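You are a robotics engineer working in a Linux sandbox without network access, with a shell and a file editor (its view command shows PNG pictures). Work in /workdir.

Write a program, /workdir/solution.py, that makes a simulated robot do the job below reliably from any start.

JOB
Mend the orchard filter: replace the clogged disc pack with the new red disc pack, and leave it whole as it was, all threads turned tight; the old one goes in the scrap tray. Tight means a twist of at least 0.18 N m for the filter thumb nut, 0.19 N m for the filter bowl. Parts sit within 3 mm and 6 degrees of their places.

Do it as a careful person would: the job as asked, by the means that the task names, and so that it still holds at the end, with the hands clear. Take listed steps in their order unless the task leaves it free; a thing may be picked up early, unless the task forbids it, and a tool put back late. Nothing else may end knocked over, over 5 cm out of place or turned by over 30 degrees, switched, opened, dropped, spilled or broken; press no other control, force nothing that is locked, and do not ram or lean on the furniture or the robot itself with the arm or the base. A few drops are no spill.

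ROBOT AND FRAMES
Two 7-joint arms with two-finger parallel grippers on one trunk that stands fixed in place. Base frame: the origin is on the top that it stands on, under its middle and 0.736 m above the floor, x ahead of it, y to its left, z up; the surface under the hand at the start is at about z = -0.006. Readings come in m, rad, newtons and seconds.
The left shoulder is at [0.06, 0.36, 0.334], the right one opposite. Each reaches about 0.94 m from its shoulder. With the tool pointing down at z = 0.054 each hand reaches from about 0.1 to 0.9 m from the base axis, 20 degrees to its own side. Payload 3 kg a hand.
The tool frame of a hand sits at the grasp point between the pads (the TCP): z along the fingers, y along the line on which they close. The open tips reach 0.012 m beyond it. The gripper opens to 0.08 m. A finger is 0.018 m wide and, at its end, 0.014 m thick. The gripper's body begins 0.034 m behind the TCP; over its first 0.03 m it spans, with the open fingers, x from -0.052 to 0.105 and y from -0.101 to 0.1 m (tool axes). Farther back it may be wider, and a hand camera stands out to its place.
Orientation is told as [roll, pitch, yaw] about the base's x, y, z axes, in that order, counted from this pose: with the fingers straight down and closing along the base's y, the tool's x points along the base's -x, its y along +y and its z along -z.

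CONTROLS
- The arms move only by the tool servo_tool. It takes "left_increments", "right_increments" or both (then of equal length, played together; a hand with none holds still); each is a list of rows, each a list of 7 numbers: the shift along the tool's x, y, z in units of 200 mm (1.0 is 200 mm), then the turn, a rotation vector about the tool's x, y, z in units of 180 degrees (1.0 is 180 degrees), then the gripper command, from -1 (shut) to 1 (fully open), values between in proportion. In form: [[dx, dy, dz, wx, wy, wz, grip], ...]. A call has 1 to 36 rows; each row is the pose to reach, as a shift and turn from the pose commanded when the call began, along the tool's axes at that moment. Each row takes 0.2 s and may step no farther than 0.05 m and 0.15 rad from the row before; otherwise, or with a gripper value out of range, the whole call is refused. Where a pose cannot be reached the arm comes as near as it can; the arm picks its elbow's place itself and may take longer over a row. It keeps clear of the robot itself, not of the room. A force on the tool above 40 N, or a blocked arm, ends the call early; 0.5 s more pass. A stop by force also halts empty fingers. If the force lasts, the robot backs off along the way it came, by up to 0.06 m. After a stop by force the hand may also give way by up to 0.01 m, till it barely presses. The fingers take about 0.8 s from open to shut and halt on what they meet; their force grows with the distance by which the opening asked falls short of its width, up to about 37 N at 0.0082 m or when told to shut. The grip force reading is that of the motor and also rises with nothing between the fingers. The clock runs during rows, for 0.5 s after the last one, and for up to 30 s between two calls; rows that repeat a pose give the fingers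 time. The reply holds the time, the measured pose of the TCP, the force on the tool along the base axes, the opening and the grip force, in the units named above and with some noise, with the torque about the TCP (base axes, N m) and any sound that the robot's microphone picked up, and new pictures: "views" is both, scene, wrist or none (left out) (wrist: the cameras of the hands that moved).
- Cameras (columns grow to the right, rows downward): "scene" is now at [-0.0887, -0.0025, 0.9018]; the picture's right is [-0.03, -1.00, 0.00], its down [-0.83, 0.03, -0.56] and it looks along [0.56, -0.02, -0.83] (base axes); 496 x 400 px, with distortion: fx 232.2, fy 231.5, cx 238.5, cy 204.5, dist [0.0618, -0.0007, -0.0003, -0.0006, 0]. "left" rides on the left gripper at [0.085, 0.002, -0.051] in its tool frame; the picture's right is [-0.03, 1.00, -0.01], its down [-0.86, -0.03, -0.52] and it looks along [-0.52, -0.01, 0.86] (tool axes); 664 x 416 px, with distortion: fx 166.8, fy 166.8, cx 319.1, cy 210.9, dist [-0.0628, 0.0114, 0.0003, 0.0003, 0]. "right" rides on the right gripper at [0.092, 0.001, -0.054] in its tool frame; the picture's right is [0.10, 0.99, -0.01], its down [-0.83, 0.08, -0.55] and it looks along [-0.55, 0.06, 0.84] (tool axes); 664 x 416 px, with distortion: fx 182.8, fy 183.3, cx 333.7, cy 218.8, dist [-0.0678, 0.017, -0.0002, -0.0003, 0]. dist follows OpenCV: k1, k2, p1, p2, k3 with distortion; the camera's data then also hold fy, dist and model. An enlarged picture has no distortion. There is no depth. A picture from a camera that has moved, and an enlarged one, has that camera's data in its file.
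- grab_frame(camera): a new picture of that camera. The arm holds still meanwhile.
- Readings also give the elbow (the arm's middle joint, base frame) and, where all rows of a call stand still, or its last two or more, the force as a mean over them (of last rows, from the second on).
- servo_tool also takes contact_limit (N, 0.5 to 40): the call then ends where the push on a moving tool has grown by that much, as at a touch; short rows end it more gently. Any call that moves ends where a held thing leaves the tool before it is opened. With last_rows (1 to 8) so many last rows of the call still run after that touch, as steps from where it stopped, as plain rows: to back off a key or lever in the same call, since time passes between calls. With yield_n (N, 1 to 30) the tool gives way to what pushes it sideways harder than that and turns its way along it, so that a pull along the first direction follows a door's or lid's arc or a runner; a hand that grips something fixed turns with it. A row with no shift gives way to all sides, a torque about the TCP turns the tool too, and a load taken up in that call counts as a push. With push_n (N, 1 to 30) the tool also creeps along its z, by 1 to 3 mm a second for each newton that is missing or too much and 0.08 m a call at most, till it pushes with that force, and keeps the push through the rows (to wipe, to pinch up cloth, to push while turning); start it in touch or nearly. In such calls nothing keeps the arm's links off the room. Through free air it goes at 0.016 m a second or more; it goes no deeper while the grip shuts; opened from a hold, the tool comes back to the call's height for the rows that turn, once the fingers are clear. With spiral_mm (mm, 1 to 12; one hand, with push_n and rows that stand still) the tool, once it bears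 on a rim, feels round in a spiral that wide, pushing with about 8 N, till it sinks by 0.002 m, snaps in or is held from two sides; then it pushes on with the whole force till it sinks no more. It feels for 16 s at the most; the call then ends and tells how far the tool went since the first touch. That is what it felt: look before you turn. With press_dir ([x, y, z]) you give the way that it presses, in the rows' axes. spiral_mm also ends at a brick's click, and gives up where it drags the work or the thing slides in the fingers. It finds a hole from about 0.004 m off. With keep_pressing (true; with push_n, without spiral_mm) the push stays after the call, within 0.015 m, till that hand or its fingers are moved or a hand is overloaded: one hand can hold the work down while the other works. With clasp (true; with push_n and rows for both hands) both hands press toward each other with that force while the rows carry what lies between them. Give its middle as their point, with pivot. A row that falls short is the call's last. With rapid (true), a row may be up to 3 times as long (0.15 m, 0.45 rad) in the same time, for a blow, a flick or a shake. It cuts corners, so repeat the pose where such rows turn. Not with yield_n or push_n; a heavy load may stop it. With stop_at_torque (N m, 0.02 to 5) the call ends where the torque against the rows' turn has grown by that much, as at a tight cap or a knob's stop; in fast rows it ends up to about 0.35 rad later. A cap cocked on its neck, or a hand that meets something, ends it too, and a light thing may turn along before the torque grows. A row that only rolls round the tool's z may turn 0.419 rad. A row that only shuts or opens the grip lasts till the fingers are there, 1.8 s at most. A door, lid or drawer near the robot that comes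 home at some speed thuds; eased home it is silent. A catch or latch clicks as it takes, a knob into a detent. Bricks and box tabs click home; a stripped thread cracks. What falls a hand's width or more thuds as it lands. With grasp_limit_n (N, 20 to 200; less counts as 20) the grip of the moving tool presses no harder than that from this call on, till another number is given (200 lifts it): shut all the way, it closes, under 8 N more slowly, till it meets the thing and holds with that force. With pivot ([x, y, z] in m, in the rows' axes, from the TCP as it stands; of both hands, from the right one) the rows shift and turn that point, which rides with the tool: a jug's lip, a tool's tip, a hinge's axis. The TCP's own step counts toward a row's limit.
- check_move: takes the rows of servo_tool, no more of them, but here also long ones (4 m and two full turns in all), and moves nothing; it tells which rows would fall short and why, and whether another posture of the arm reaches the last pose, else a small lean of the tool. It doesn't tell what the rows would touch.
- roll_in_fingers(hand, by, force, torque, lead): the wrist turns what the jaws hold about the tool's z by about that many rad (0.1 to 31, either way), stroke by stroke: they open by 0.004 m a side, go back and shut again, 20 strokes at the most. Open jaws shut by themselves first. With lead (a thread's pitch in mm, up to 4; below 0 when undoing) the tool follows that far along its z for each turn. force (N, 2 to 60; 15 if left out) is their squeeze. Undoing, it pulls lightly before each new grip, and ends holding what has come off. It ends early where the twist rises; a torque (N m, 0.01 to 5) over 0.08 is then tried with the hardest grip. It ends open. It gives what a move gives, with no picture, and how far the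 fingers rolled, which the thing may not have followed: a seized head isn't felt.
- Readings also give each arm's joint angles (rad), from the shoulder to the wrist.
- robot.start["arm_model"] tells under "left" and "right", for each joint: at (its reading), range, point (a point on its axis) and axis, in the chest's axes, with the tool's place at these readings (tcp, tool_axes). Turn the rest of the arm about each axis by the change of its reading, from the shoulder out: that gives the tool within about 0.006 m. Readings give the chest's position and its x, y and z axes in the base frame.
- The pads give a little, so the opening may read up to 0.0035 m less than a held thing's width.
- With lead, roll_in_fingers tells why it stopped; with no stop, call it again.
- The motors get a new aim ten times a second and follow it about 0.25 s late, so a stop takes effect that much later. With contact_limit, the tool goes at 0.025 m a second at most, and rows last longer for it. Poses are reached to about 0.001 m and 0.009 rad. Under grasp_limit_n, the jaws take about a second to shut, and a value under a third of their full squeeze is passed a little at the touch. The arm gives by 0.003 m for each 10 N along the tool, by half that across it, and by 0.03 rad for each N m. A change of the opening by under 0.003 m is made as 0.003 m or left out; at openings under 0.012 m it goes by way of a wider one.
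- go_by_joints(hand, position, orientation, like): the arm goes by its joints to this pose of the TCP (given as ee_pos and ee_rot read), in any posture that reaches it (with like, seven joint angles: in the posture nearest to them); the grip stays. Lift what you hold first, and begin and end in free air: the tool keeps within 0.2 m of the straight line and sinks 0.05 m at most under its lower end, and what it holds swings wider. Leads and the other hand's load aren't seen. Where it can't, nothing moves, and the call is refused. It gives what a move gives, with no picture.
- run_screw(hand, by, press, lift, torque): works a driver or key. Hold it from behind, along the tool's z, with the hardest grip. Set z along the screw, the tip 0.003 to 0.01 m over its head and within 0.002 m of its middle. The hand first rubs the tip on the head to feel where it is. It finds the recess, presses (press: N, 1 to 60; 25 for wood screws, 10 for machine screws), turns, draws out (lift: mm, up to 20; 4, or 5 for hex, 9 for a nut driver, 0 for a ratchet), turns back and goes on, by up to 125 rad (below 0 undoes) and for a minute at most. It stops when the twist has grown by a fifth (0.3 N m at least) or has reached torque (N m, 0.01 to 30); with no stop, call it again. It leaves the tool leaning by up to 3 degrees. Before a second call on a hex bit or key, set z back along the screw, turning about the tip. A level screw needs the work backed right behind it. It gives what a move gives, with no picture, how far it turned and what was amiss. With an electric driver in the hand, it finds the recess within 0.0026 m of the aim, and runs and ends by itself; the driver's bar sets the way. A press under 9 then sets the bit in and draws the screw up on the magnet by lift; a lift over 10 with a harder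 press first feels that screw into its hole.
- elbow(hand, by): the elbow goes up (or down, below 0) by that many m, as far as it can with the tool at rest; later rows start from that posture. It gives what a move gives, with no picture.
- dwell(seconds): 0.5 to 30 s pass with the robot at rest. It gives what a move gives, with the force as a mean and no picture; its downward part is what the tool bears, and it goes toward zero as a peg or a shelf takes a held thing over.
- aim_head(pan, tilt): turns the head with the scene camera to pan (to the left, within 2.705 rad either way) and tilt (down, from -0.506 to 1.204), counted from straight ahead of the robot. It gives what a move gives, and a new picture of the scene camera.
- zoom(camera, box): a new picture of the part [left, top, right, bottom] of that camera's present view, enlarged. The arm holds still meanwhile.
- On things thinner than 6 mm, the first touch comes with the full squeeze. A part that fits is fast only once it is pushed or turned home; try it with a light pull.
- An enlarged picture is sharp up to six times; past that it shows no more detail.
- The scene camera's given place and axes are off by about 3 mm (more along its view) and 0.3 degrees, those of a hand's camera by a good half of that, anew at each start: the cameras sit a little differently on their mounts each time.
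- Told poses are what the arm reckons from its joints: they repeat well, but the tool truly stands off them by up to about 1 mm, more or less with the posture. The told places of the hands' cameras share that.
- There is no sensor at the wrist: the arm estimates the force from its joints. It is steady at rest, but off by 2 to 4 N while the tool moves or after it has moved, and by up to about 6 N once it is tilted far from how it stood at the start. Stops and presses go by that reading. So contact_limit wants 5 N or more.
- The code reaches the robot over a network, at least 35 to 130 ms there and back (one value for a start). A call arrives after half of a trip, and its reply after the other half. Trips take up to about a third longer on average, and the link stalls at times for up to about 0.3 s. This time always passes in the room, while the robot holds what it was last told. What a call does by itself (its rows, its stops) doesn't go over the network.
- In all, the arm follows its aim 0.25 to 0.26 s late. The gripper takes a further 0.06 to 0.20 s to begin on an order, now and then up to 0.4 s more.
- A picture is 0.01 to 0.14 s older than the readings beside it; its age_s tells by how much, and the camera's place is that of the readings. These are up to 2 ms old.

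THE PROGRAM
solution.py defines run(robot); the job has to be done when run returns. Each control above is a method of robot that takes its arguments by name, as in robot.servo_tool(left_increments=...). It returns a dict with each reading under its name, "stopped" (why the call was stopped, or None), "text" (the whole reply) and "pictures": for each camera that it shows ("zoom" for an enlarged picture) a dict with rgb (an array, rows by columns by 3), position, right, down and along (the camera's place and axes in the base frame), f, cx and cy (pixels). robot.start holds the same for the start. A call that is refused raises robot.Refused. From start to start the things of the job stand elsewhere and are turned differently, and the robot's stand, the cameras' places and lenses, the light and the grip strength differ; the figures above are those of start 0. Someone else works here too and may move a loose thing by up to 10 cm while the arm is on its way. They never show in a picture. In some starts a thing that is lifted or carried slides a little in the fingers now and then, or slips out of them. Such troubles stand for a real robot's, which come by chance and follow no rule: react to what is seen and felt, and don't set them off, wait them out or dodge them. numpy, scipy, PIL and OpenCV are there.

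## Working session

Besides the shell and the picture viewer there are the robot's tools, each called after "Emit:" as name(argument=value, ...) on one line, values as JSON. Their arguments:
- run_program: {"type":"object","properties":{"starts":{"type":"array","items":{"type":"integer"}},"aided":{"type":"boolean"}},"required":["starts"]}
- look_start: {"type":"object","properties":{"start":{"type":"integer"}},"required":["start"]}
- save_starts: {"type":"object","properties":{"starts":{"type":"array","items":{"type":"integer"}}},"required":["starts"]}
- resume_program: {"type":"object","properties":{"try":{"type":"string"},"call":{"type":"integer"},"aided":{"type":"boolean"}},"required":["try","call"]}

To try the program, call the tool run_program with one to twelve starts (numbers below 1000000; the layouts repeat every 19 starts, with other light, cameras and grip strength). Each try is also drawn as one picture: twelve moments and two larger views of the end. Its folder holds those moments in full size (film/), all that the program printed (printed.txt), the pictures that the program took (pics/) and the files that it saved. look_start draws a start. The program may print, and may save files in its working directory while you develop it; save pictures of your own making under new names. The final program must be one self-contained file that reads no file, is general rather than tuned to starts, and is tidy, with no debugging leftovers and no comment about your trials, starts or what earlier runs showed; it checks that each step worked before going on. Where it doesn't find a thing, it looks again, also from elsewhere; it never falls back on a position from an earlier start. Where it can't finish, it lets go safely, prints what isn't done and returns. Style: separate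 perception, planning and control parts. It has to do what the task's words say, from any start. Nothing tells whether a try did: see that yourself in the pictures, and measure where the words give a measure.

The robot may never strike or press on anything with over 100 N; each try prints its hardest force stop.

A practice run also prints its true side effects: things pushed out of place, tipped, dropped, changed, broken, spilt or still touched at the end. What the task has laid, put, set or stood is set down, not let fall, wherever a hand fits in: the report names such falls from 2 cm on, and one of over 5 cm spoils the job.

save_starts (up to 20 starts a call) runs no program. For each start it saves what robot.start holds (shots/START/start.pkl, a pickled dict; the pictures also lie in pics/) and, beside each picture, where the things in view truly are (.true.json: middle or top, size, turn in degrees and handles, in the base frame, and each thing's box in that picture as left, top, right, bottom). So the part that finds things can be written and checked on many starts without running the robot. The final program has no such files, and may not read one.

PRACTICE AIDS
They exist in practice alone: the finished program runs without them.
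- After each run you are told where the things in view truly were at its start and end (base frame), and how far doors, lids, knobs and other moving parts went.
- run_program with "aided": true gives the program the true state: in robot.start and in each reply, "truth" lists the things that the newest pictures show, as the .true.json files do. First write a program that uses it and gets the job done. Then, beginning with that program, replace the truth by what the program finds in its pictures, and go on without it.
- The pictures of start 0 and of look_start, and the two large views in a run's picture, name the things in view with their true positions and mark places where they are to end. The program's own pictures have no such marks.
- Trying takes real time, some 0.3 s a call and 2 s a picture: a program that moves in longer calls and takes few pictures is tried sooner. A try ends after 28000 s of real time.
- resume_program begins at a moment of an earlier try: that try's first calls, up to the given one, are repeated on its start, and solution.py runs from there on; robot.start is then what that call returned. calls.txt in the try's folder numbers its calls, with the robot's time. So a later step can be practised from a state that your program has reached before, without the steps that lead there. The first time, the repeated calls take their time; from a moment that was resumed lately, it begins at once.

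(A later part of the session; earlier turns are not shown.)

```bash
cd /workdir && python3 -c "
import json
for s in range(20):
    print('start',s)
    seen=set()
    for c in ['scene','left','right']:
        t=json.load(open(f'shots/{s}/pics/000_{c}.true.json'))
        if isinstance(t,dict): t=t.get('things',t)
        for o in t:
            if o['name'] in seen: continue
            seen.add(o['name'])
            print('  ',{k:v for k,v in o.items() if k!='box'})
" | cut -c1-220
```

```text
start 0
   {'name': 'filter head', 'centre': [0.483, -0.097, 0.073], 'size': [0.2, 0.13, 0.156], 'yaw': 63.0, 'tilt': 0, 'foot_top_z': [-0.006, 0.151]}
   {'name': 'red disc pack', 'centre': [0.483, -0.333, 0.013], 'size': [0.042, 0.042, 0.022], 'yaw': 76.0, 'tilt': 0, 'foot_top_z': [0.002, 0.024]}
   {'name': 'yellow disc pack', 'centre': [0.483, -0.097, 0.095], 'size': [0.042, 0.042, 0.022], 'yaw': 63.0, 'tilt': 0, 'foot_top_z': [0.084, 0.106]}
   {'name': 'blue disc pack', 'centre': [0.483, -0.097, 0.117], 'size': [0.042, 0.042, 0.022], 'yaw': 63.0, 'tilt': 0, 'foot_top_z': [0.106, 0.128]}
   {'name': 'filter collar', 'centre': [0.483, -0.097, 0.133], 'size': [0.042, 0.042, 0.01], 'yaw': 63.0, 'tilt': 0, 'foot_top_z': [0.128, 0.138]}
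   {'name': 'filter thumb nut', 'centre': [0.483, -0.097, 0.149], 'size': [0.03, 0.029, 0.016], 'yaw': 52.0, 'tilt': 0, 'foot_top_z': [0.141, 0.157]}
   {'name': 'filter bowl', 'centre': [0.483, -0.097, 0.12], 'size': [0.059, 0.058, 0.139], 'yaw': 63.0, 'tilt': 0, 'foot_top_z': [0.05, 0.189]}
   {'name': 'clogged disc pack', 'centre': [0.483, -0.097, 0.073], 'size': [0.042, 0.042, 0.022], 'yaw': 63.0, 'tilt': 0, 'foot_top_z': [0.062, 0.084]}
   {'name': 'filter scrap', 'top': [0.532, 0.11, -0.002], 'size': [0.134, 0.104], 'yaw': 92.0}
   {'name': 'filter spares board', 'centre': [0.538, -0.293, 0.003], 'size': [0.14, 0.12, 0.018], 'yaw': 39.0, 'tilt': 0, 'foot_top_z': [-0.006, 0.012]}
start 1
   {'name': 'filter head', 'centre': [0.49, -0.037, 0.078], 'size': [0.2, 0.13, 0.156], 'yaw': 129.0, 'tilt': 0, 'foot_top_z': [-0.001, 0.156]}
   {'name': 'red disc pack', 'centre': [0.525, -0.292, 0.018], 'size': [0.042, 0.042, 0.022], 'yaw': 100.0, 'tilt': 0, 'foot_top_z': [0.007, 0.029]}
   {'name': 'yellow disc pack', 'centre': [0.49, -0.037, 0.1], 'size': [0.042, 0.042, 0.022], 'yaw': 129.0, 'tilt': 0, 'foot_top_z': [0.089, 0.111]}
   {'name': 'blue disc pack', 'centre': [0.49, -0.037, 0.122], 'size': [0.042, 0.042, 0.022], 'yaw': 129.0, 'tilt': 0, 'foot_top_z': [0.111, 0.133]}
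   {'name': 'filter collar', 'centre': [0.49, -0.037, 0.138], 'size': [0.042, 0.042, 0.01], 'yaw': 129.0, 'tilt': 0, 'foot_top_z': [0.133, 0.143]}
   {'name': 'filter thumb nut', 'centre': [0.49, -0.037, 0.153], 'size': [0.03, 0.029, 0.016], 'yaw': -101.0, 'tilt': 0, 'foot_top_z': [0.145, 0.161]}
   {'name': 'filter bowl', 'centre': [0.49, -0.037, 0.127], 'size': [0.059, 0.058, 0.139], 'yaw': -21.0, 'tilt': 0, 'foot_top_z': [0.057, 0.196]}
   {'name': 'clogged disc pack', 'centre': [0.49, -0.037, 0.078], 'size': [0.042, 0.042, 0.022], 'yaw': 129.0, 'tilt': 0, 'foot_top_z': [0.067, 0.089]}
   {'name': 'filter scrap', 'top': [0.405, 0.178, 0.003], 'size': [0.134, 0.104], 'yaw': 92.0}
   {'name': 'filter spares board', 'centre': [0.536, -0.327, 0.008], 'size': [0.14, 0.12, 0.018], 'yaw': 107.0, 'tilt': 0, 'foot_top_z': [-0.001, 0.017]}
start 2
   {'name': 'filter head', 'centre': [0.519, -0.046, 0.077], 'size': [0.2, 0.13, 0.156], 'yaw': 117.0, 'tilt': 0, 'foot_top_z': [-0.001, 0.155]}
   {'name': 'red disc pack', 'centre': [0.526, -0.272, 0.016], 'size': [0.042, 0.042, 0.022], 'yaw': 106.0, 'tilt': 19, 'foot_top_z': [-0.004, 0.035]}
   {'name': 'yellow disc pack', 'centre': [0.519, -0.046, 0.1], 'size': [0.042, 0.042, 0.022], 'yaw': 117.0, 'tilt': 0, 'foot_top_z': [0.089, 0.111]}
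   {'name': 'blue disc pack', 'centre': [0.519, -0.046, 0.122], 'size': [0.042, 0.042, 0.022], 'yaw': 117.0, 'tilt': 0, 'foot_top_z': [0.111, 0.133]}
   {'name': 'filter collar', 'centre': [0.519, -0.046, 0.138], 'size': [0.042, 0.042, 0.01], 'yaw': 117.0, 'tilt': 0, 'foot_top_z': [0.133, 0.143]}
   {'name': 'filter thumb nut', 'centre': [0.519, -0.046, 0.15], 'size': [0.03, 0.029, 0.016], 'yaw': 117.0, 'tilt': 0, 'foot_top_z': [0.142, 0.158]}
   {'name': 'filter bowl', 'centre': [0.519, -0.046, 0.125], 'size': [0.059, 0.058, 0.139], 'yaw': -150.0, 'tilt': 0, 'foot_top_z': [0.056, 0.195]}
   {'name': 'clogged disc pack', 'centre': [0.519, -0.046, 0.078], 'size': [0.042, 0.042, 0.022], 'yaw': 117.0, 'tilt': 0, 'foot_top_z': [0.067, 0.089]}
   {'name': 'filter scrap', 'top': [0.485, 0.227, 0.003], 'size': [0.134, 0.104], 'yaw': 108.0}
   {'name': 'scrap tray', 'centre': [0.485, 0.227, 0.014], 'size': [0.14, 0.11, 0.03], 'yaw': 108.0, 'tilt': 0, 'foot_top_z': [-0.001, 0.029]}
start 3
   {'name': 'filter head', 'centre': [0.317, -0.025, 0.07], 'size': [0.2, 0.13, 0.156], 'yaw': 134.0, 'tilt': 0, 'foot_top_z': [-0.008, 0.148]}
   {'name': 'red disc pack', 'centre': [0.471, -0.182, 0.003], 'size': [0.042, 0.042, 0.022], 'yaw': 134.0, 'tilt': 0, 'foot_top_z': [-0.008, 0.014]}
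   {'name': 'yellow disc pack', 'centre': [0.317, -0.025, 0.093], 'size': [0.042, 0.042, 0.022], 'yaw': 134.0, 'tilt': 0, 'foot_top_z': [0.082, 0.104]}
   {'name': 'blue disc pack', 'centre': [0.317, -0.025, 0.115], 'size': [0.042, 0.042, 0.022], 'yaw': 134.0, 'tilt': 0, 'foot_top_z': [0.104, 0.126]}
   {'name': 'filter collar', 'centre': [0.317, -0.025, 0.131], 'size': [0.042, 0.042, 0.01], 'yaw': 134.0, 'tilt': 0, 'foot_top_z': [0.126, 0.136]}
   {'name': 'filter thumb nut', 'centre': [0.317, -0.025, 0.145], 'size': [0.03, 0.029, 0.016], 'yaw': -74.0, 'tilt': 0, 'foot_top_z': [0.137, 0.153]}
   {'name': 'filter bowl', 'centre': [0.317, -0.025, 0.117], 'size': [0.059, 0.058, 0.139], 'yaw': 134.0, 'tilt': 0, 'foot_top_z': [0.048, 0.187]}
   {'name': 'clogged disc pack', 'centre': [0.317, -0.025, 0.071], 'size': [0.042, 0.042, 0.022], 'yaw': 134.0, 'tilt': 0, 'foot_top_z': [0.06, 0.082]}
   {'name': 'filter scrap', 'top': [0.177, 0.25, -0.004], 'size': [0.134, 0.104], 'yaw': 125.0}
   {'name': 'filter spares board', 'centre': [0.556, -0.139, 0.001], 'size': [0.14, 0.12, 0.018], 'yaw': 148.0, 'tilt': 180, 'foot_top_z': [-0.008, 0.01]}
start 4
   {'name': 'filter head', 'centre': [0.592, -0.045, 0.071], 'size': [0.2, 0.13, 0.156], 'yaw': 101.0, 'tilt': 0, 'foot_top_z': [-0.007, 0.15]}
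   {'name': 'red disc pack', 'centre': [0.506, -0.27, 0.01], 'size': [0.042, 0.042, 0.022], 'yaw': 92.0, 'tilt': 17, 'foot_top_z': [-0.009, 0.029]}
   {'name': 'yellow disc pack', 'centre': [0.592, -0.045, 0.094], 'size': [0.042, 0.042, 0.022], 'yaw': 101.0, 'tilt': 0, 'foot_top_z': [0.083, 0.105]}
   {'name': 'blue disc pack', 'centre': [0.592, -0.045, 0.116], 'size': [0.042, 0.042, 0.022], 'yaw': 101.0, 'tilt': 0, 'foot_top_z': [0.105, 0.127]}
   {'name': 'filter collar', 'centre': [0.592, -0.045, 0.132], 'size': [0.042, 0.042, 0.01], 'yaw': 101.0, 'tilt': 0, 'foot_top_z': [0.127, 0.137]}
   {'name': 'filter thumb nut', 'centre': [0.592, -0.045, 0.146], 'size': [0.03, 0.029, 0.016], 'yaw': -54.0, 'tilt': 0, 'foot_top_z': [0.138, 0.154]}
   {'name': 'filter bowl', 'centre': [0.592, -0.045, 0.119], 'size': [0.059, 0.058, 0.139], 'yaw': 101.0, 'tilt': 0, 'foot_top_z': [0.049, 0.188]}
   {'name': 'clogged disc pack', 'centre': [0.592, -0.045, 0.072], 'size': [0.042, 0.042, 0.022], 'yaw': 101.0, 'tilt': 0, 'foot_top_z': [0.061, 0.083]}
   {'name': 'filter scrap', 'top': [0.461, 0.184, -0.003], 'size': [0.134, 0.104], 'yaw': 111.0}
   {'name': 'filter spares board', 'centre': [0.587, -0.242, 0.002], 'size': [0.14, 0.12, 0.018], 'yaw': 144.0, 'tilt': 0, 'foot_top_z': [-0.007, 0.011]}
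start 5
   {'name': 'filter head', 'centre': [0.564, -0.106, 0.076], 'size': [0.2, 0.13, 0.156], 'yaw': 100.0, 'tilt': 0, 'foot_top_z': [-0.002, 0.154]}
   {'name': 'red disc pack', 'centre': [0.602, -0.323, 0.017], 'size': [0.042, 0.042, 0.022], 'yaw': 100.0, 'tilt': 0, 'foot_top_z': [0.006, 0.028]}
   {'name': 'yellow disc pack', 'centre': [0.564, -0.106, 0.099], 'size': [0.042, 0.042, 0.022], 'yaw': 100.0, 'tilt': 0, 'foot_top_z': [0.088, 0.11]}
   {'name': 'blue disc pack', 'centre': [0.564, -0.106, 0.121], 'size': [0.042, 0.042, 0.022], 'yaw': 100.0, 'tilt': 0, 'foot_top_z': [0.11, 0.132]}
   {'name': 'filter collar', 'centre': [0.564, -0.106, 0.137], 'size': [0.042, 0.042, 0.01], 'yaw': 100.0, 'tilt': 0, 'foot_top_z': [0.132, 0.142]}
   {'name': 'filter thumb nut', 'centre': [0.564, -0.106, 0.152], 'size': [0.03, 0.029, 0.016], 'yaw': -41.0, 'tilt': 0, 'foot_top_z': [0.144, 0.16]}
   {'name': 'filter bowl', 'centre': [0.564, -0.106, 0.126], 'size': [0.059, 0.058, 0.139], 'yaw': 84.0, 'tilt': 0, 'foot_top_z': [0.057, 0.196]}
   {'name': 'clogged disc pack', 'centre': [0.564, -0.106, 0.077], 'size': [0.042, 0.042, 0.022], 'yaw': 100.0, 'tilt': 0, 'foot_top_z': [0.066, 0.088]}
   {'name': 'filter scrap', 'top': [0.489, 0.185, 0.002], 'size': [0.134, 0.104], 'yaw': 99.0}
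   {'name': 'filter spares board', 'centre': [0.58, -0.386, 0.007], 'size': [0.14, 0.12, 0.018], 'yaw': 72.0, 'tilt': 0, 'foot_top_z': [-0.002, 0.016]}
   {'name': 'scrap tray', 'centre': [0.489, 0.185, 0.013], 'size': [0.14, 0.11, 0.03], 'yaw': 99.0, 'tilt': 0, 'foot_top_z': [-0.002, 0.028]}
start 6
   {'name': 'filter head', 'centre': [0.401, -0.093, 0.071], 'size': [0.2, 0.13, 0.156], 'yaw': 106.0, 'tilt': 0, 'foot_top_z': [-0.007, 0.15]}
   {'name': 'red disc pack', 'centre': [0.557, -0.252, 0.004], 'size': [0.042, 0.042, 0.022], 'yaw': 118.0, 'tilt': 0, 'foot_top_z': [-0.007, 0.015]}
   {'name': 'yellow disc pack', 'centre': [0.401, -0.093, 0.094], 'size': [0.042, 0.042, 0.022], 'yaw': 106.0, 'tilt': 0, 'foot_top_z': [0.083, 0.105]}
   {'name': 'blue disc pack', 'centre': [0.401, -0.093, 0.116], 'size': [0.042, 0.042, 0.022], 'yaw': 106.0, 'tilt': 0, 'foot_top_z': [0.105, 0.127]}
   {'name': 'filter collar', 'centre': [0.401, -0.093, 0.132], 'size': [0.042, 0.042, 0.01], 'yaw': 106.0, 'tilt': 0, 'foot_top_z': [0.127, 0.137]}
   {'name': 'filter thumb nut', 'centre': [0.401, -0.093, 0.146], 'size': [0.03, 0.029, 0.016], 'yaw': 104.0, 'tilt': 0, 'foot_top_z': [0.138, 0.154]}
   {'name': 'filter bowl', 'centre': [0.401, -0.093, 0.119], 'size': [0.059, 0.058, 0.139], 'yaw': 106.0, 'tilt': 0, 'foot_top_z': [0.049, 0.188]}
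   {'name': 'clogged disc pack', 'centre': [0.401, -0.093, 0.072], 'size': [0.042, 0.042, 0.022], 'yaw': 106.0, 'tilt': 0, 'foot_top_z': [0.061, 0.083]}
   {'name': 'filter scrap', 'top': [0.395, 0.149, -0.003], 'size': [0.134, 0.104], 'yaw': 103.0}
   {'name': 'filter spares board', 'centre': [0.508, -0.336, 0.002], 'size': [0.14, 0.12, 0.018], 'yaw': 122.0, 'tilt': 0, 'foot_top_z': [-0.007, 0.011]}
   {'name': 'scrap tray', 'centre': [0.395, 0.149, 0.008], 'size': [0.14, 0.11, 0.03], 'yaw': 103.0, 'tilt': 0, 'foot_top_z': [-0.007, 0.023]}
start 7
   {'name': 'filter head', 'centre': [0.501, -0.052, 0.07], 'size': [0.2, 0.13, 0.156], 'yaw': 102.0, 'tilt': 0, 'foot_top_z': [-0.009, 0.148]}
   {'name': 'red disc pack', 'centre': [0.545, -0.268, 0.01], 'size': [0.042, 0.042, 0.022], 'yaw': 102.0, 'tilt': 0, 'foot_top_z': [-0.001, 0.021]}
   {'name': 'yellow disc pack', 'centre': [0.501, -0.052, 0.092], 'size': [0.042, 0.042, 0.022], 'yaw': 102.0, 'tilt': 0, 'foot_top_z': [0.081, 0.103]}
   {'name': 'blue disc pack', 'centre': [0.501, -0.052, 0.114], 'size': [0.042, 0.042, 0.022], 'yaw': 102.0, 'tilt': 0, 'foot_top_z': [0.103, 0.125]}
   {'name': 'filter collar', 'centre': [0.501, -0.052, 0.13], 'size': [0.042, 0.042, 0.01], 'yaw': 102.0, 'tilt': 0, 'foot_top_z': [0.125, 0.135]}
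   {'name': 'filter thumb nut', 'centre': [0.501, -0.052, 0.143], 'size': [0.03, 0.029, 0.016], 'yaw': 102.0, 'tilt': 0, 'foot_top_z': [0.135, 0.151]}
   {'name': 'filter bowl', 'centre': [0.501, -0.052, 0.117], 'size': [0.059, 0.058, 0.139], 'yaw': 102.0, 'tilt': 0, 'foot_top_z': [0.047, 0.186]}
   {'name': 'clogged disc pack', 'centre': [0.501, -0.052, 0.07], 'size': [0.042, 0.042, 0.022], 'yaw': 102.0, 'tilt': 0, 'foot_top_z': [0.059, 0.081]}
   {'name': 'filter scrap', 'top': [0.499, 0.159, -0.005], 'size': [0.134, 0.104], 'yaw': 89.0}
   {'name': 'scrap tray', 'centre': [0.499, 0.159, 0.006], 'size': [0.14, 0.11, 0.03], 'yaw': 89.0, 'tilt': 0, 'foot_top_z': [-0.009, 0.021]}
   {'name': 'filter spares board', 'centre': [0.493, -0.28, 0.0], 'size': [0.14, 0.12, 0.018], 'yaw': 108.0, 'tilt': 0, 'foot_top_z': [-0.009, 0.009]}
   {'name': 'orchard filter leaflet', 'centre': [0.246, -0.138, 0.124], 'size': [0.42, 0.193, 0.265], 'yaw': 110.0, 'tilt': 0, 'foot_top_z': [-0.009, 0.257]}
start 8
   {'name': 'filter head', 'centre': [0.477, -0.162, 0.069], 'size': [0.2, 0.13, 0.156], 'yaw': 67.0, 'tilt': 0, 'foot_top_z': [-0.009, 0.147]}
   {'name': 'red disc pack', 'centre': [0.499, -0.391, 0.007], 'size': [0.042, 0.042, 0.022], 'yaw': 79.0, 'tilt': 15, 'foot_top_z': [-0.012, 0.025]}
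   {'name': 'yellow disc pack', 'centre': [0.477, -0.162, 0.092], 'size': [0.042, 0.042, 0.022], 'yaw': 67.0, 'tilt': 0, 'foot_top_z': [0.081, 0.103]}
   {'name': 'blue disc pack', 'centre': [0.477, -0.162, 0.114], 'size': [0.042, 0.042, 0.022], 'yaw': 67.0, 'tilt': 0, 'foot_top_z': [0.103, 0.125]}
   {'name': 'filter collar', 'centre': [0.477, -0.162, 0.13], 'size': [0.042, 0.042, 0.01], 'yaw': 67.0, 'tilt': 0, 'foot_top_z': [0.125, 0.135]}
   {'name': 'filter thumb nut', 'centre': [0.477, -0.162, 0.142], 'size': [0.03, 0.029, 0.016], 'yaw': 67.0, 'tilt': 0, 'foot_top_z': [0.134, 0.15]}
   {'name': 'filter bowl', 'centre': [0.477, -0.162, 0.119], 'size': [0.059, 0.058, 0.139], 'yaw': -12.0, 'tilt': 0, 'foot_top_z': [0.049, 0.188]}
   {'name': 'clogged disc pack', 'centre': [0.477, -0.162, 0.07], 'size': [0.042, 0.042, 0.022], 'yaw': 67.0, 'tilt': 0, 'foot_top_z': [0.059, 0.081]}
   {'name': 'filter scrap', 'top': [0.507, 0.128, -0.005], 'size': [0.134, 0.104], 'yaw': 90.0}
   {'name': 'filter spares board', 'centre': [0.578, -0.371, 0.0], 'size': [0.14, 0.12, 0.018], 'yaw': 131.0, 'tilt': 0, 'foot_top_z': [-0.009, 0.009]}
   {'name': 'scrap tray', 'centre': [0.507, 0.128, 0.006], 'size': [0.14, 0.11, 0.03], 'yaw': 90.0, 'tilt': 0, 'foot_top_z': [-0.009, 0.021]}
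   {'name': 'orchard filter leaflet', 'centre': [0.239, -0.078, 0.123], 'size': [0.42, 0.193, 0.265], 'yaw': 93.0, 'tilt': 0, 'foot_top_z': [-0.009, 0.256]}
start 9
   {'name': 'filter head', 'centre': [0.472, 0.09, 0.078], 'size': [0.2, 0.13, 0.156], 'yaw': 157.0, 'tilt': 0, 'foot_top_z': [0.0, 0.156]}
   {'name': 'red disc pack', 'centre': [0.607, -0.072, 0.019], 'size': [0.042, 0.042, 0.022], 'yaw': 152.0, 'tilt': 0, 'foot_top_z': [0.008, 0.03]}
   {'name': 'yellow disc pack', 'centre': [0.472, 0.09, 0.101], 'size': [0.042, 0.042, 0.022], 'yaw': 157.0, 'tilt': 0, 'foot_top_z': [0.09, 0.112]}
   {'name': 'blue disc pack', 'centre': [0.472, 0.09, 0.123], 'size': [0.042, 0.042, 0.022], 'yaw': 157.0, 'tilt': 0, 'foot_top_z': [0.112, 0.134]}
   {'name': 'filter collar', 'centre': [0.472, 0.09, 0.139], 'size': [0.042, 0.042, 0.01], 'yaw': 157.0, 'tilt': 0, 'foot_top_z': [0.134, 0.144]}
   {'name': 'filter thumb nut', 'centre': [0.472, 0.09, 0.152], 'size': [0.03, 0.029, 0.016], 'yaw': -74.0, 'tilt': 0, 'foot_top_z': [0.144, 0.16]}
   {'name': 'filter bowl', 'centre': [0.472, 0.09, 0.127], 'size': [0.059, 0.058, 0.139], 'yaw': -43.0, 'tilt': 0, 'foot_top_z': [0.057, 0.196]}
   {'name': 'clogged disc pack', 'centre': [0.472, 0.09, 0.079], 'size': [0.042, 0.042, 0.022], 'yaw': 157.0, 'tilt': 0, 'foot_top_z': [0.068, 0.09]}
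< truncated lines 115-128 >
...board', 'centre': [0.486, -0.302, 0.005], 'size': [0.14, 0.12, 0.018], 'yaw': 88.0, 'tilt': 0, 'foot_top_z': [-0.004, 0.014]}
start 11
   {'name': 'filter head', 'centre': [0.556, 0.053, 0.069], 'size': [0.2, 0.13, 0.156], 'yaw': 126.0, 'tilt': 0, 'foot_top_z': [-0.009, 0.147]}
   {'name': 'red disc pack', 'centre': [0.601, -0.172, 0.007], 'size': [0.042, 0.042, 0.022], 'yaw': 118.0, 'tilt': 17, 'foot_top_z': [-0.011, 0.026]}
   {'name': 'yellow disc pack', 'centre': [0.556, 0.053, 0.092], 'size': [0.042, 0.042, 0.022], 'yaw': 126.0, 'tilt': 0, 'foot_top_z': [0.081, 0.103]}
   {'name': 'blue disc pack', 'centre': [0.556, 0.053, 0.114], 'size': [0.042, 0.042, 0.022], 'yaw': 126.0, 'tilt': 0, 'foot_top_z': [0.103, 0.125]}
   {'name': 'filter collar', 'centre': [0.556, 0.053, 0.13], 'size': [0.042, 0.042, 0.01], 'yaw': 126.0, 'tilt': 0, 'foot_top_z': [0.125, 0.135]}
   {'name': 'filter thumb nut', 'centre': [0.556, 0.053, 0.143], 'size': [0.03, 0.029, 0.016], 'yaw': 126.0, 'tilt': 0, 'foot_top_z': [0.135, 0.151]}
   {'name': 'filter bowl', 'centre': [0.556, 0.053, 0.117], 'size': [0.059, 0.058, 0.139], 'yaw': -115.0, 'tilt': 0, 'foot_top_z': [0.048, 0.187]}
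   {'name': 'clogged disc pack', 'centre': [0.556, 0.053, 0.07], 'size': [0.042, 0.042, 0.022], 'yaw': 126.0, 'tilt': 0, 'foot_top_z': [0.059, 0.081]}
   {'name': 'filter scrap', 'top': [0.423, 0.282, -0.005], 'size': [0.134, 0.104], 'yaw': 106.0}
   {'name': 'scrap tray', 'centre': [0.423, 0.282, 0.006], 'size': [0.14, 0.11, 0.03], 'yaw': 106.0, 'tilt': 0, 'foot_top_z': [-0.009, 0.021]}
   {'name': 'filter spares board', 'centre': [0.531, -0.224, 0.0], 'size': [0.14, 0.12, 0.018], 'yaw': 89.0, 'tilt': 0, 'foot_top_z': [-0.009, 0.009]}
start 12
   {'name': 'filter head', 'centre': [0.328, -0.057, 0.076], 'size': [0.2, 0.13, 0.156], 'yaw': 131.0, 'tilt': 0, 'foot_top_z': [-0.002, 0.155]}
   {'name': 'red disc pack', 'centre': [0.542, -0.136, 0.017], 'size': [0.042, 0.042, 0.022], 'yaw': 141.0, 'tilt': 0, 'foot_top_z': [0.006, 0.028]}
   {'name': 'yellow disc pack', 'centre': [0.328, -0.057, 0.099], 'size': [0.042, 0.042, 0.022], 'yaw': 131.0, 'tilt': 0, 'foot_top_z': [0.088, 0.11]}
   {'name': 'blue disc pack', 'centre': [0.328, -0.057, 0.121], 'size': [0.042, 0.042, 0.022], 'yaw': 131.0, 'tilt': 0, 'foot_top_z': [0.11, 0.132]}
   {'name': 'filter collar', 'centre': [0.328, -0.057, 0.137], 'size': [0.042, 0.042, 0.01], 'yaw': 131.0, 'tilt': 0, 'foot_top_z': [0.132, 0.142]}
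   {'name': 'filter thumb nut', 'centre': [0.328, -0.057, 0.151], 'size': [0.03, 0.029, 0.016], 'yaw': -79.0, 'tilt': 0, 'foot_top_z': [0.143, 0.159]}
   {'name': 'filter bowl', 'centre': [0.328, -0.057, 0.126], 'size': [0.059, 0.058, 0.139], 'yaw': 57.0, 'tilt': 0, 'foot_top_z': [0.057, 0.196]}
   {'name': 'clogged disc pack', 'centre': [0.328, -0.057, 0.077], 'size': [0.042, 0.042, 0.022], 'yaw': 131.0, 'tilt': 0, 'foot_top_z': [0.066, 0.088]}
   {'name': 'filter scrap', 'top': [0.194, 0.13, 0.002], 'size': [0.134, 0.104], 'yaw': 152.0}
   {'name': 'filter spares board', 'centre': [0.56, -0.077, 0.007], 'size': [0.14, 0.12, 0.018], 'yaw': 180.0, 'tilt': 0, 'foot_top_z': [-0.002, 0.016]}
   {'name': 'orchard filter leaflet', 'centre': [0.2, -0.205, 0.131], 'size': [0.42, 0.193, 0.265], 'yaw': 142.0, 'tilt': 0, 'foot_top_z': [-0.002, 0.263]}
   {'name': 'orange t-shirt', 'centre': [0.558, -0.506, 0.036], 'corners': [[0.467, -0.582, 0.006], [0.656, -0.535, 0.011], [0.631, -0.43, 0.016], [0.473, -0.428, 0.008]], 'top_z': 0.118, 'own_corners': [[0.598, -0.452, 
start 13
   {'name': 'filter head', 'centre': [0.411, -0.013, 0.076], 'size': [0.2, 0.13, 0.156], 'yaw': 150.0, 'tilt': 0, 'foot_top_z': [-0.002, 0.154]}
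   {'name': 'red disc pack', 'centre': [0.516, -0.211, 0.017], 'size': [0.042, 0.042, 0.022], 'yaw': 134.0, 'tilt': 0, 'foot_top_z': [0.006, 0.028]}
   {'name': 'yellow disc pack', 'centre': [0.411, -0.013, 0.099], 'size': [0.042, 0.042, 0.022], 'yaw': 150.0, 'tilt': 0, 'foot_top_z': [0.088, 0.11]}
   {'name': 'blue disc pack', 'centre': [0.411, -0.013, 0.121], 'size': [0.042, 0.042, 0.022], 'yaw': 150.0, 'tilt': 0, 'foot_top_z': [0.11, 0.132]}
   {'name': 'filter collar', 'centre': [0.411, -0.013, 0.137], 'size': [0.042, 0.042, 0.01], 'yaw': 150.0, 'tilt': 0, 'foot_top_z': [0.132, 0.142]}
   {'name': 'filter thumb nut', 'centre': [0.411, -0.013, 0.151], 'size': [0.03, 0.029, 0.016], 'yaw': -159.0, 'tilt': 0, 'foot_top_z': [0.143, 0.159]}
   {'name': 'filter bowl', 'centre': [0.411, -0.013, 0.125], 'size': [0.059, 0.058, 0.139], 'yaw': 38.0, 'tilt': 0, 'foot_top_z': [0.056, 0.195]}
   {'name': 'clogged disc pack', 'centre': [0.411, -0.013, 0.077], 'size': [0.042, 0.042, 0.022], 'yaw': 150.0, 'tilt': 0, 'foot_top_z': [0.066, 0.088]}
   {'name': 'filter scrap', 'top': [0.292, 0.162, 0.002], 'size': [0.134, 0.104], 'yaw': 125.0}
   {'name': 'filter spares board', 'centre': [0.566, -0.225, 0.007], 'size': [0.14, 0.12, 0.018], 'yaw': 171.0, 'tilt': 0, 'foot_top_z': [-0.002, 0.016]}
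   {'name': 'scrap tray', 'centre': [0.292, 0.162, 0.013], 'size': [0.14, 0.11, 0.03], 'yaw': 125.0, 'tilt': 0, 'foot_top_z': [-0.002, 0.028]}
start 14
   {'name': 'filter head', 'centre': [0.476, -0.082, 0.074], 'size': [0.2, 0.13, 0.156], 'yaw': 119.0, 'tilt': 0, 'foot_top_z': [-0.004, 0.152]}
   {'name': 'red disc pack', 'centre': [0.581, -0.275, 0.015], 'size': [0.042, 0.042, 0.022], 'yaw': 119.0, 'tilt': 0, 'foot_top_z': [0.004, 0.026]}
   {'name': 'yellow disc pack', 'centre': [0.476, -0.082, 0.097], 'size': [0.042, 0.042, 0.022], 'yaw': 119.0, 'tilt': 0, 'foot_top_z': [0.086, 0.108]}
   {'name': 'blue disc pack', 'centre': [0.476, -0.082, 0.119], 'size': [0.042, 0.042, 0.022], 'yaw': 119.0, 'tilt': 0, 'foot_top_z': [0.108, 0.13]}
   {'name': 'filter collar', 'centre': [0.476, -0.082, 0.135], 'size': [0.042, 0.042, 0.01], 'yaw': 119.0, 'tilt': 0, 'foot_top_z': [0.13, 0.14]}
   {'name': 'filter thumb nut', 'centre': [0.476, -0.082, 0.148], 'size': [0.03, 0.029, 0.016], 'yaw': 119.0, 'tilt': 0, 'foot_top_z': [0.14, 0.156]}
   {'name': 'filter bowl', 'centre': [0.476, -0.082, 0.124], 'size': [0.059, 0.058, 0.139], 'yaw': 105.0, 'tilt': 0, 'foot_top_z': [0.055, 0.194]}
   {'name': 'clogged disc pack', 'centre': [0.476, -0.082, 0.075], 'size': [0.042, 0.042, 0.022], 'yaw': 119.0, 'tilt': 0, 'foot_top_z': [0.064, 0.086]}
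   {'name': 'filter scrap', 'top': [0.421, 0.192, 0.0], 'size': [0.134, 0.104], 'yaw': 113.0}
   {'name': 'scrap tray', 'centre': [0.421, 0.192, 0.011], 'size': [0.14, 0.11, 0.03], 'yaw': 113.0, 'tilt': 0, 'foot_top_z': [-0.004, 0.026]}
   {'name': 'filter spares board', 'centre': [0.54, -0.289, 0.005], 'size': [0.14, 0.12, 0.018], 'yaw': 138.0, 'tilt': 0, 'foot_top_z': [-0.004, 0.014]}
start 15
   {'name': 'filter head', 'centre': [0.406, 0.083, 0.075], 'size': [0.2, 0.13, 0.156], 'yaw': 162.0, 'tilt': 0, 'foot_top_z': [-0.004, 0.153]}
   {'name': 'red disc pack', 'centre': [0.534, -0.085, 0.015], 'size': [0.042, 0.042, 0.022], 'yaw': 133.0, 'tilt': 0, 'foot_top_z': [0.004, 0.026]}
   {'name': 'yellow disc pack', 'centre': [0.406, 0.083, 0.097], 'size': [0.042, 0.042, 0.022], 'yaw': 162.0, 'tilt': 0, 'foot_top_z': [0.086, 0.108]}
   {'name': 'blue disc pack', 'centre': [0.406, 0.083, 0.119], 'size': [0.042, 0.042, 0.022], 'yaw': 162.0, 'tilt': 0, 'foot_top_z': [0.108, 0.13]}
   {'name': 'filter collar', 'centre': [0.406, 0.083, 0.135], 'size': [0.042, 0.042, 0.01], 'yaw': 162.0, 'tilt': 0, 'foot_top_z': [0.13, 0.14]}
   {'name': 'filter thumb nut', 'centre': [0.406, 0.083, 0.15], 'size': [0.03, 0.029, 0.016], 'yaw': 82.0, 'tilt': 0, 'foot_top_z': [0.142, 0.158]}
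   {'name': 'filter bowl', 'centre': [0.406, 0.083, 0.122], 'size': [0.059, 0.058, 0.139], 'yaw': 162.0, 'tilt': 0, 'foot_top_z': [0.052, 0.191]}
   {'name': 'clogged disc pack', 'centre': [0.406, 0.083, 0.075], 'size': [0.042, 0.042, 0.022], 'yaw': 162.0, 'tilt': 0, 'foot_top_z': [0.064, 0.086]}
   {'name': 'filter scrap', 'top': [0.149, 0.143, 0.0], 'size': [0.134, 0.104], 'yaw': 128.0}
   {'name': 'filter spares board', 'centre': [0.569, -0.088, 0.005], 'size': [0.14, 0.12, 0.018], 'yaw': -162.0, 'tilt': 0, 'foot_top_z': [-0.004, 0.014]}
   {'name': 'orchard filter leaflet', 'centre': [0.26, -0.235, 0.129], 'size': [0.42, 0.193, 0.265], 'yaw': 133.0, 'tilt': 0, 'foot_top_z': [-0.004, 0.262]}
start 16
   {'name': 'filter head', 'centre': [0.415, -0.022, 0.077], 'size': [0.2, 0.13, 0.156], 'yaw': 124.0, 'tilt': 0, 'foot_top_z': [-0.002, 0.155]}
   {'name': 'red disc pack', 'centre': [0.614, -0.109, 0.016], 'size': [0.042, 0.042, 0.022], 'yaw': 155.0, 'tilt': 19, 'foot_top_z': [-0.004, 0.035]}
   {'name': 'yellow disc pack', 'centre': [0.415, -0.022, 0.099], 'size': [0.042, 0.042, 0.022], 'yaw': 124.0, 'tilt': 0, 'foot_top_z': [0.088, 0.11]}
   {'name': 'blue disc pack', 'centre': [0.415, -0.022, 0.121], 'size': [0.042, 0.042, 0.022], 'yaw': 124.0, 'tilt': 0, 'foot_top_z': [0.11, 0.132]}
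   {'name': 'filter collar', 'centre': [0.415, -0.022, 0.137], 'size': [0.042, 0.042, 0.01], 'yaw': 124.0, 'tilt': 0, 'foot_top_z': [0.132, 0.142]}
   {'name': 'filter thumb nut', 'centre': [0.415, -0.022, 0.151], 'size': [0.03, 0.029, 0.016], 'yaw': -138.0, 'tilt': 0, 'foot_top_z': [0.143, 0.159]}
   {'name': 'filter bowl', 'centre': [0.415, -0.022, 0.124], 'size': [0.059, 0.058, 0.139], 'yaw': 124.0, 'tilt': 0, 'foot_top_z': [0.054, 0.193]}
   {'name': 'clogged disc pack', 'centre': [0.415, -0.022, 0.077], 'size': [0.042, 0.042, 0.022], 'yaw': 124.0, 'tilt': 0, 'foot_top_z': [0.066, 0.088]}
   {'name': 'filter scrap', 'top': [0.195, 0.214, 0.002], 'size': [0.134, 0.104], 'yaw': 160.0}
   {'name': 'filter spares board', 'centre': [0.603, -0.187, 0.007], 'size': [0.14, 0.12, 0.018], 'yaw': 92.0, 'tilt': 0, 'foot_top_z': [-0.002, 0.016]}
   {'name': 'orange t-shirt', 'centre': [0.555, -0.532, 0.036], 'corners': [[0.46, -0.601, 0.006], [0.651, -0.568, 0.011], [0.634, -0.462, 0.016], [0.476, -0.449, 0.008]], 'top_z': 0.118, 'own_corners': [[0.599, -0.481, 
   {'name': 'small wash basket', 'centre': [0.545, -0.528, 0.031], 'size': [0.26, 0.28, 0.066], 'yaw': 138.0, 'tilt': 0, 'foot_top_z': [-0.002, 0.064]}
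start 17
   {'name': 'filter head', 'centre': [0.437, -0.033, 0.068], 'size': [0.2, 0.13, 0.156], 'yaw': 99.0, 'tilt': 0, 'foot_top_z': [-0.01, 0.147]}
   {'name': 'red disc pack', 'centre': [0.582, -0.209, 0.006], 'size': [0.042, 0.042, 0.022], 'yaw': 114.0, 'tilt': 13, 'foot_top_z': [-0.011, 0.023]}
   {'name': 'yellow disc pack', 'centre': [0.437, -0.033, 0.091], 'size': [0.042, 0.042, 0.022], 'yaw': 99.0, 'tilt': 0, 'foot_top_z': [0.08, 0.102]}
   {'name': 'blue disc pack', 'centre': [0.437, -0.033, 0.113], 'size': [0.042, 0.042, 0.022], 'yaw': 99.0, 'tilt': 0, 'foot_top_z': [0.102, 0.124]}
   {'name': 'filter collar', 'centre': [0.437, -0.033, 0.129], 'size': [0.042, 0.042, 0.01], 'yaw': 99.0, 'tilt': 0, 'foot_top_z': [0.124, 0.134]}
   {'name': 'filter thumb nut', 'centre': [0.437, -0.033, 0.142], 'size': [0.03, 0.029, 0.016], 'yaw': 99.0, 'tilt': 0, 'foot_top_z': [0.134, 0.15]}
   {'name': 'filter bowl', 'centre': [0.437, -0.033, 0.116], 'size': [0.059, 0.058, 0.139], 'yaw': 99.0, 'tilt': 0, 'foot_top_z': [0.046, 0.185]}
   {'name': 'clogged disc pack', 'centre': [0.437, -0.033, 0.069], 'size': [0.042, 0.042, 0.022], 'yaw': 99.0, 'tilt': 0, 'foot_top_z': [0.058, 0.08]}
   {'name': 'filter scrap', 'top': [0.427, 0.191, -0.006], 'size': [0.134, 0.104], 'yaw': 117.0}
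   {'name': 'scrap tray', 'centre': [0.427, 0.191, 0.005], 'size': [0.14, 0.11, 0.03], 'yaw': 117.0, 'tilt': 0, 'foot_top_z': [-0.01, 0.02]}
   {'name': 'filter spares board', 'centre': [0.507, -0.268, -0.001], 'size': [0.14, 0.12, 0.018], 'yaw': 92.0, 'tilt': 0, 'foot_top_z': [-0.01, 0.008]}
start 18
   {'name': 'filter head', 'centre': [0.521, -0.073, 0.075], 'size': [0.2, 0.13, 0.156], 'yaw': 100.0, 'tilt': 0, 'foot_top_z': [-0.004, 0.153]}
   {'name': 'red disc pack', 'centre': [0.561, -0.289, 0.015], 'size': [0.042, 0.042, 0.022], 'yaw': 100.0, 'tilt': 0, 'foot_top_z': [0.004, 0.026]}
   {'name': 'yellow disc pack', 'centre': [0.521, -0.073, 0.097], 'size': [0.042, 0.042, 0.022], 'yaw': 100.0, 'tilt': 0, 'foot_top_z': [0.086, 0.108]}
   {'name': 'blue disc pack', 'centre': [0.521, -0.073, 0.119], 'size': [0.042, 0.042, 0.022], 'yaw': 100.0, 'tilt': 0, 'foot_top_z': [0.108, 0.13]}
   {'name': 'filter collar', 'centre': [0.521, -0.073, 0.135], 'size': [0.042, 0.042, 0.01], 'yaw': 100.0, 'tilt': 0, 'foot_top_z': [0.13, 0.14]}
   {'name': 'filter thumb nut', 'centre': [0.521, -0.073, 0.149], 'size': [0.03, 0.029, 0.016], 'yaw': -132.0, 'tilt': 0, 'foot_top_z': [0.141, 0.157]}
   {'name': 'filter bowl', 'centre': [0.521, -0.073, 0.123], 'size': [0.059, 0.058, 0.139], 'yaw': 170.0, 'tilt': 0, 'foot_top_z': [0.053, 0.192]}
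   {'name': 'clogged disc pack', 'centre': [0.521, -0.073, 0.075], 'size': [0.042, 0.042, 0.022], 'yaw': 100.0, 'tilt': 0, 'foot_top_z': [0.064, 0.086]}
   {'name': 'filter scrap', 'top': [0.394, 0.211, 0.0], 'size': [0.134, 0.104], 'yaw': 115.0}
   {'name': 'scrap tray', 'centre': [0.394, 0.211, 0.011], 'size': [0.14, 0.11, 0.03], 'yaw': 115.0, 'tilt': 0, 'foot_top_z': [-0.004, 0.026]}
   {'name': 'filter spares board', 'centre': [0.511, -0.312, 0.005], 'size': [0.14, 0.12, 0.018], 'yaw': 46.0, 'tilt': 0, 'foot_top_z': [-0.004, 0.014]}
start 19
   {'name': 'filter head', 'centre': [0.483, -0.097, 0.073], 'size': [0.2, 0.13, 0.156], 'yaw': 63.0, 'tilt': 0, 'foot_top_z': [-0.006, 0.151]}
   {'name': 'red disc pack', 'centre': [0.483, -0.333, 0.013], 'size': [0.042, 0.042, 0.022], 'yaw': 76.0, 'tilt': 0, 'foot_top_z': [0.002, 0.024]}
   {'name': 'yellow disc pack', 'centre': [0.483, -0.097, 0.095], 'size': [0.042, 0.042, 0.022], 'yaw': 63.0, 'tilt': 0, 'foot_top_z': [0.084, 0.106]}
   {'name': 'blue disc pack', 'centre': [0.483, -0.097, 0.117], 'size': [0.042, 0.042, 0.022], 'yaw': 63.0, 'tilt': 0, 'foot_top_z': [0.106, 0.128]}
   {'name': 'filter collar', 'centre': [0.483, -0.097, 0.133], 'size': [0.042, 0.042, 0.01], 'yaw': 63.0, 'tilt': 0, 'foot_top_z': [0.128, 0.138]}
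   {'name': 'filter thumb nut', 'centre': [0.483, -0.097, 0.149], 'size': [0.03, 0.029, 0.016], 'yaw': 52.0, 'tilt': 0, 'foot_top_z': [0.141, 0.157]}
   {'name': 'filter bowl', 'centre': [0.483, -0.097, 0.12], 'size': [0.059, 0.058, 0.139], 'yaw': 63.0, 'tilt': 0, 'foot_top_z': [0.05, 0.189]}
   {'name': 'clogged disc pack', 'centre': [0.483, -0.097, 0.073], 'size': [0.042, 0.042, 0.022], 'yaw': 63.0, 'tilt': 0, 'foot_top_z': [0.062, 0.084]}
   {'name': 'filter scrap', 'top': [0.532, 0.11, -0.002], 'size': [0.134, 0.104], 'yaw': 92.0}
   {'name': 'scrap tray', 'centre': [0.532, 0.11, 0.009], 'size': [0.14, 0.11, 0.03], 'yaw': 92.0, 'tilt': 0, 'foot_top_z': [-0.006, 0.024]}
   {'name': 'filter spares board', 'centre': [0.538, -0.293, 0.003], 'size': [0.14, 0.12, 0.018], 'yaw': 39.0, 'tilt': 0, 'foot_top_z': [-0.006, 0.012]}
```

```bash
cd /workdir && mkdir -p my && python3 -c "
import cv2,numpy as np
ims=[cv2.imread(f'shots/{s}/pics/000_scene.png')[120:380,70:430] for s in range(20)]
for k in range(2):
    rows=[np.hstack([cv2.putText(cv2.resize(ims[k*10+r*4+c] if r*4+c<10 else 0*ims[0],None,fx=1.35,fy=1.35,interpolation=cv2.INTER_CUBIC),str(k*10+r*4+c),(5,25),0,0.8,(0,0,255),2) for c in range(4)]) for r in range(3)]
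    cv2.imwrite(f'my/scenes{k}.png',np.vstack(rows))
"
```

```text
(no output)
```

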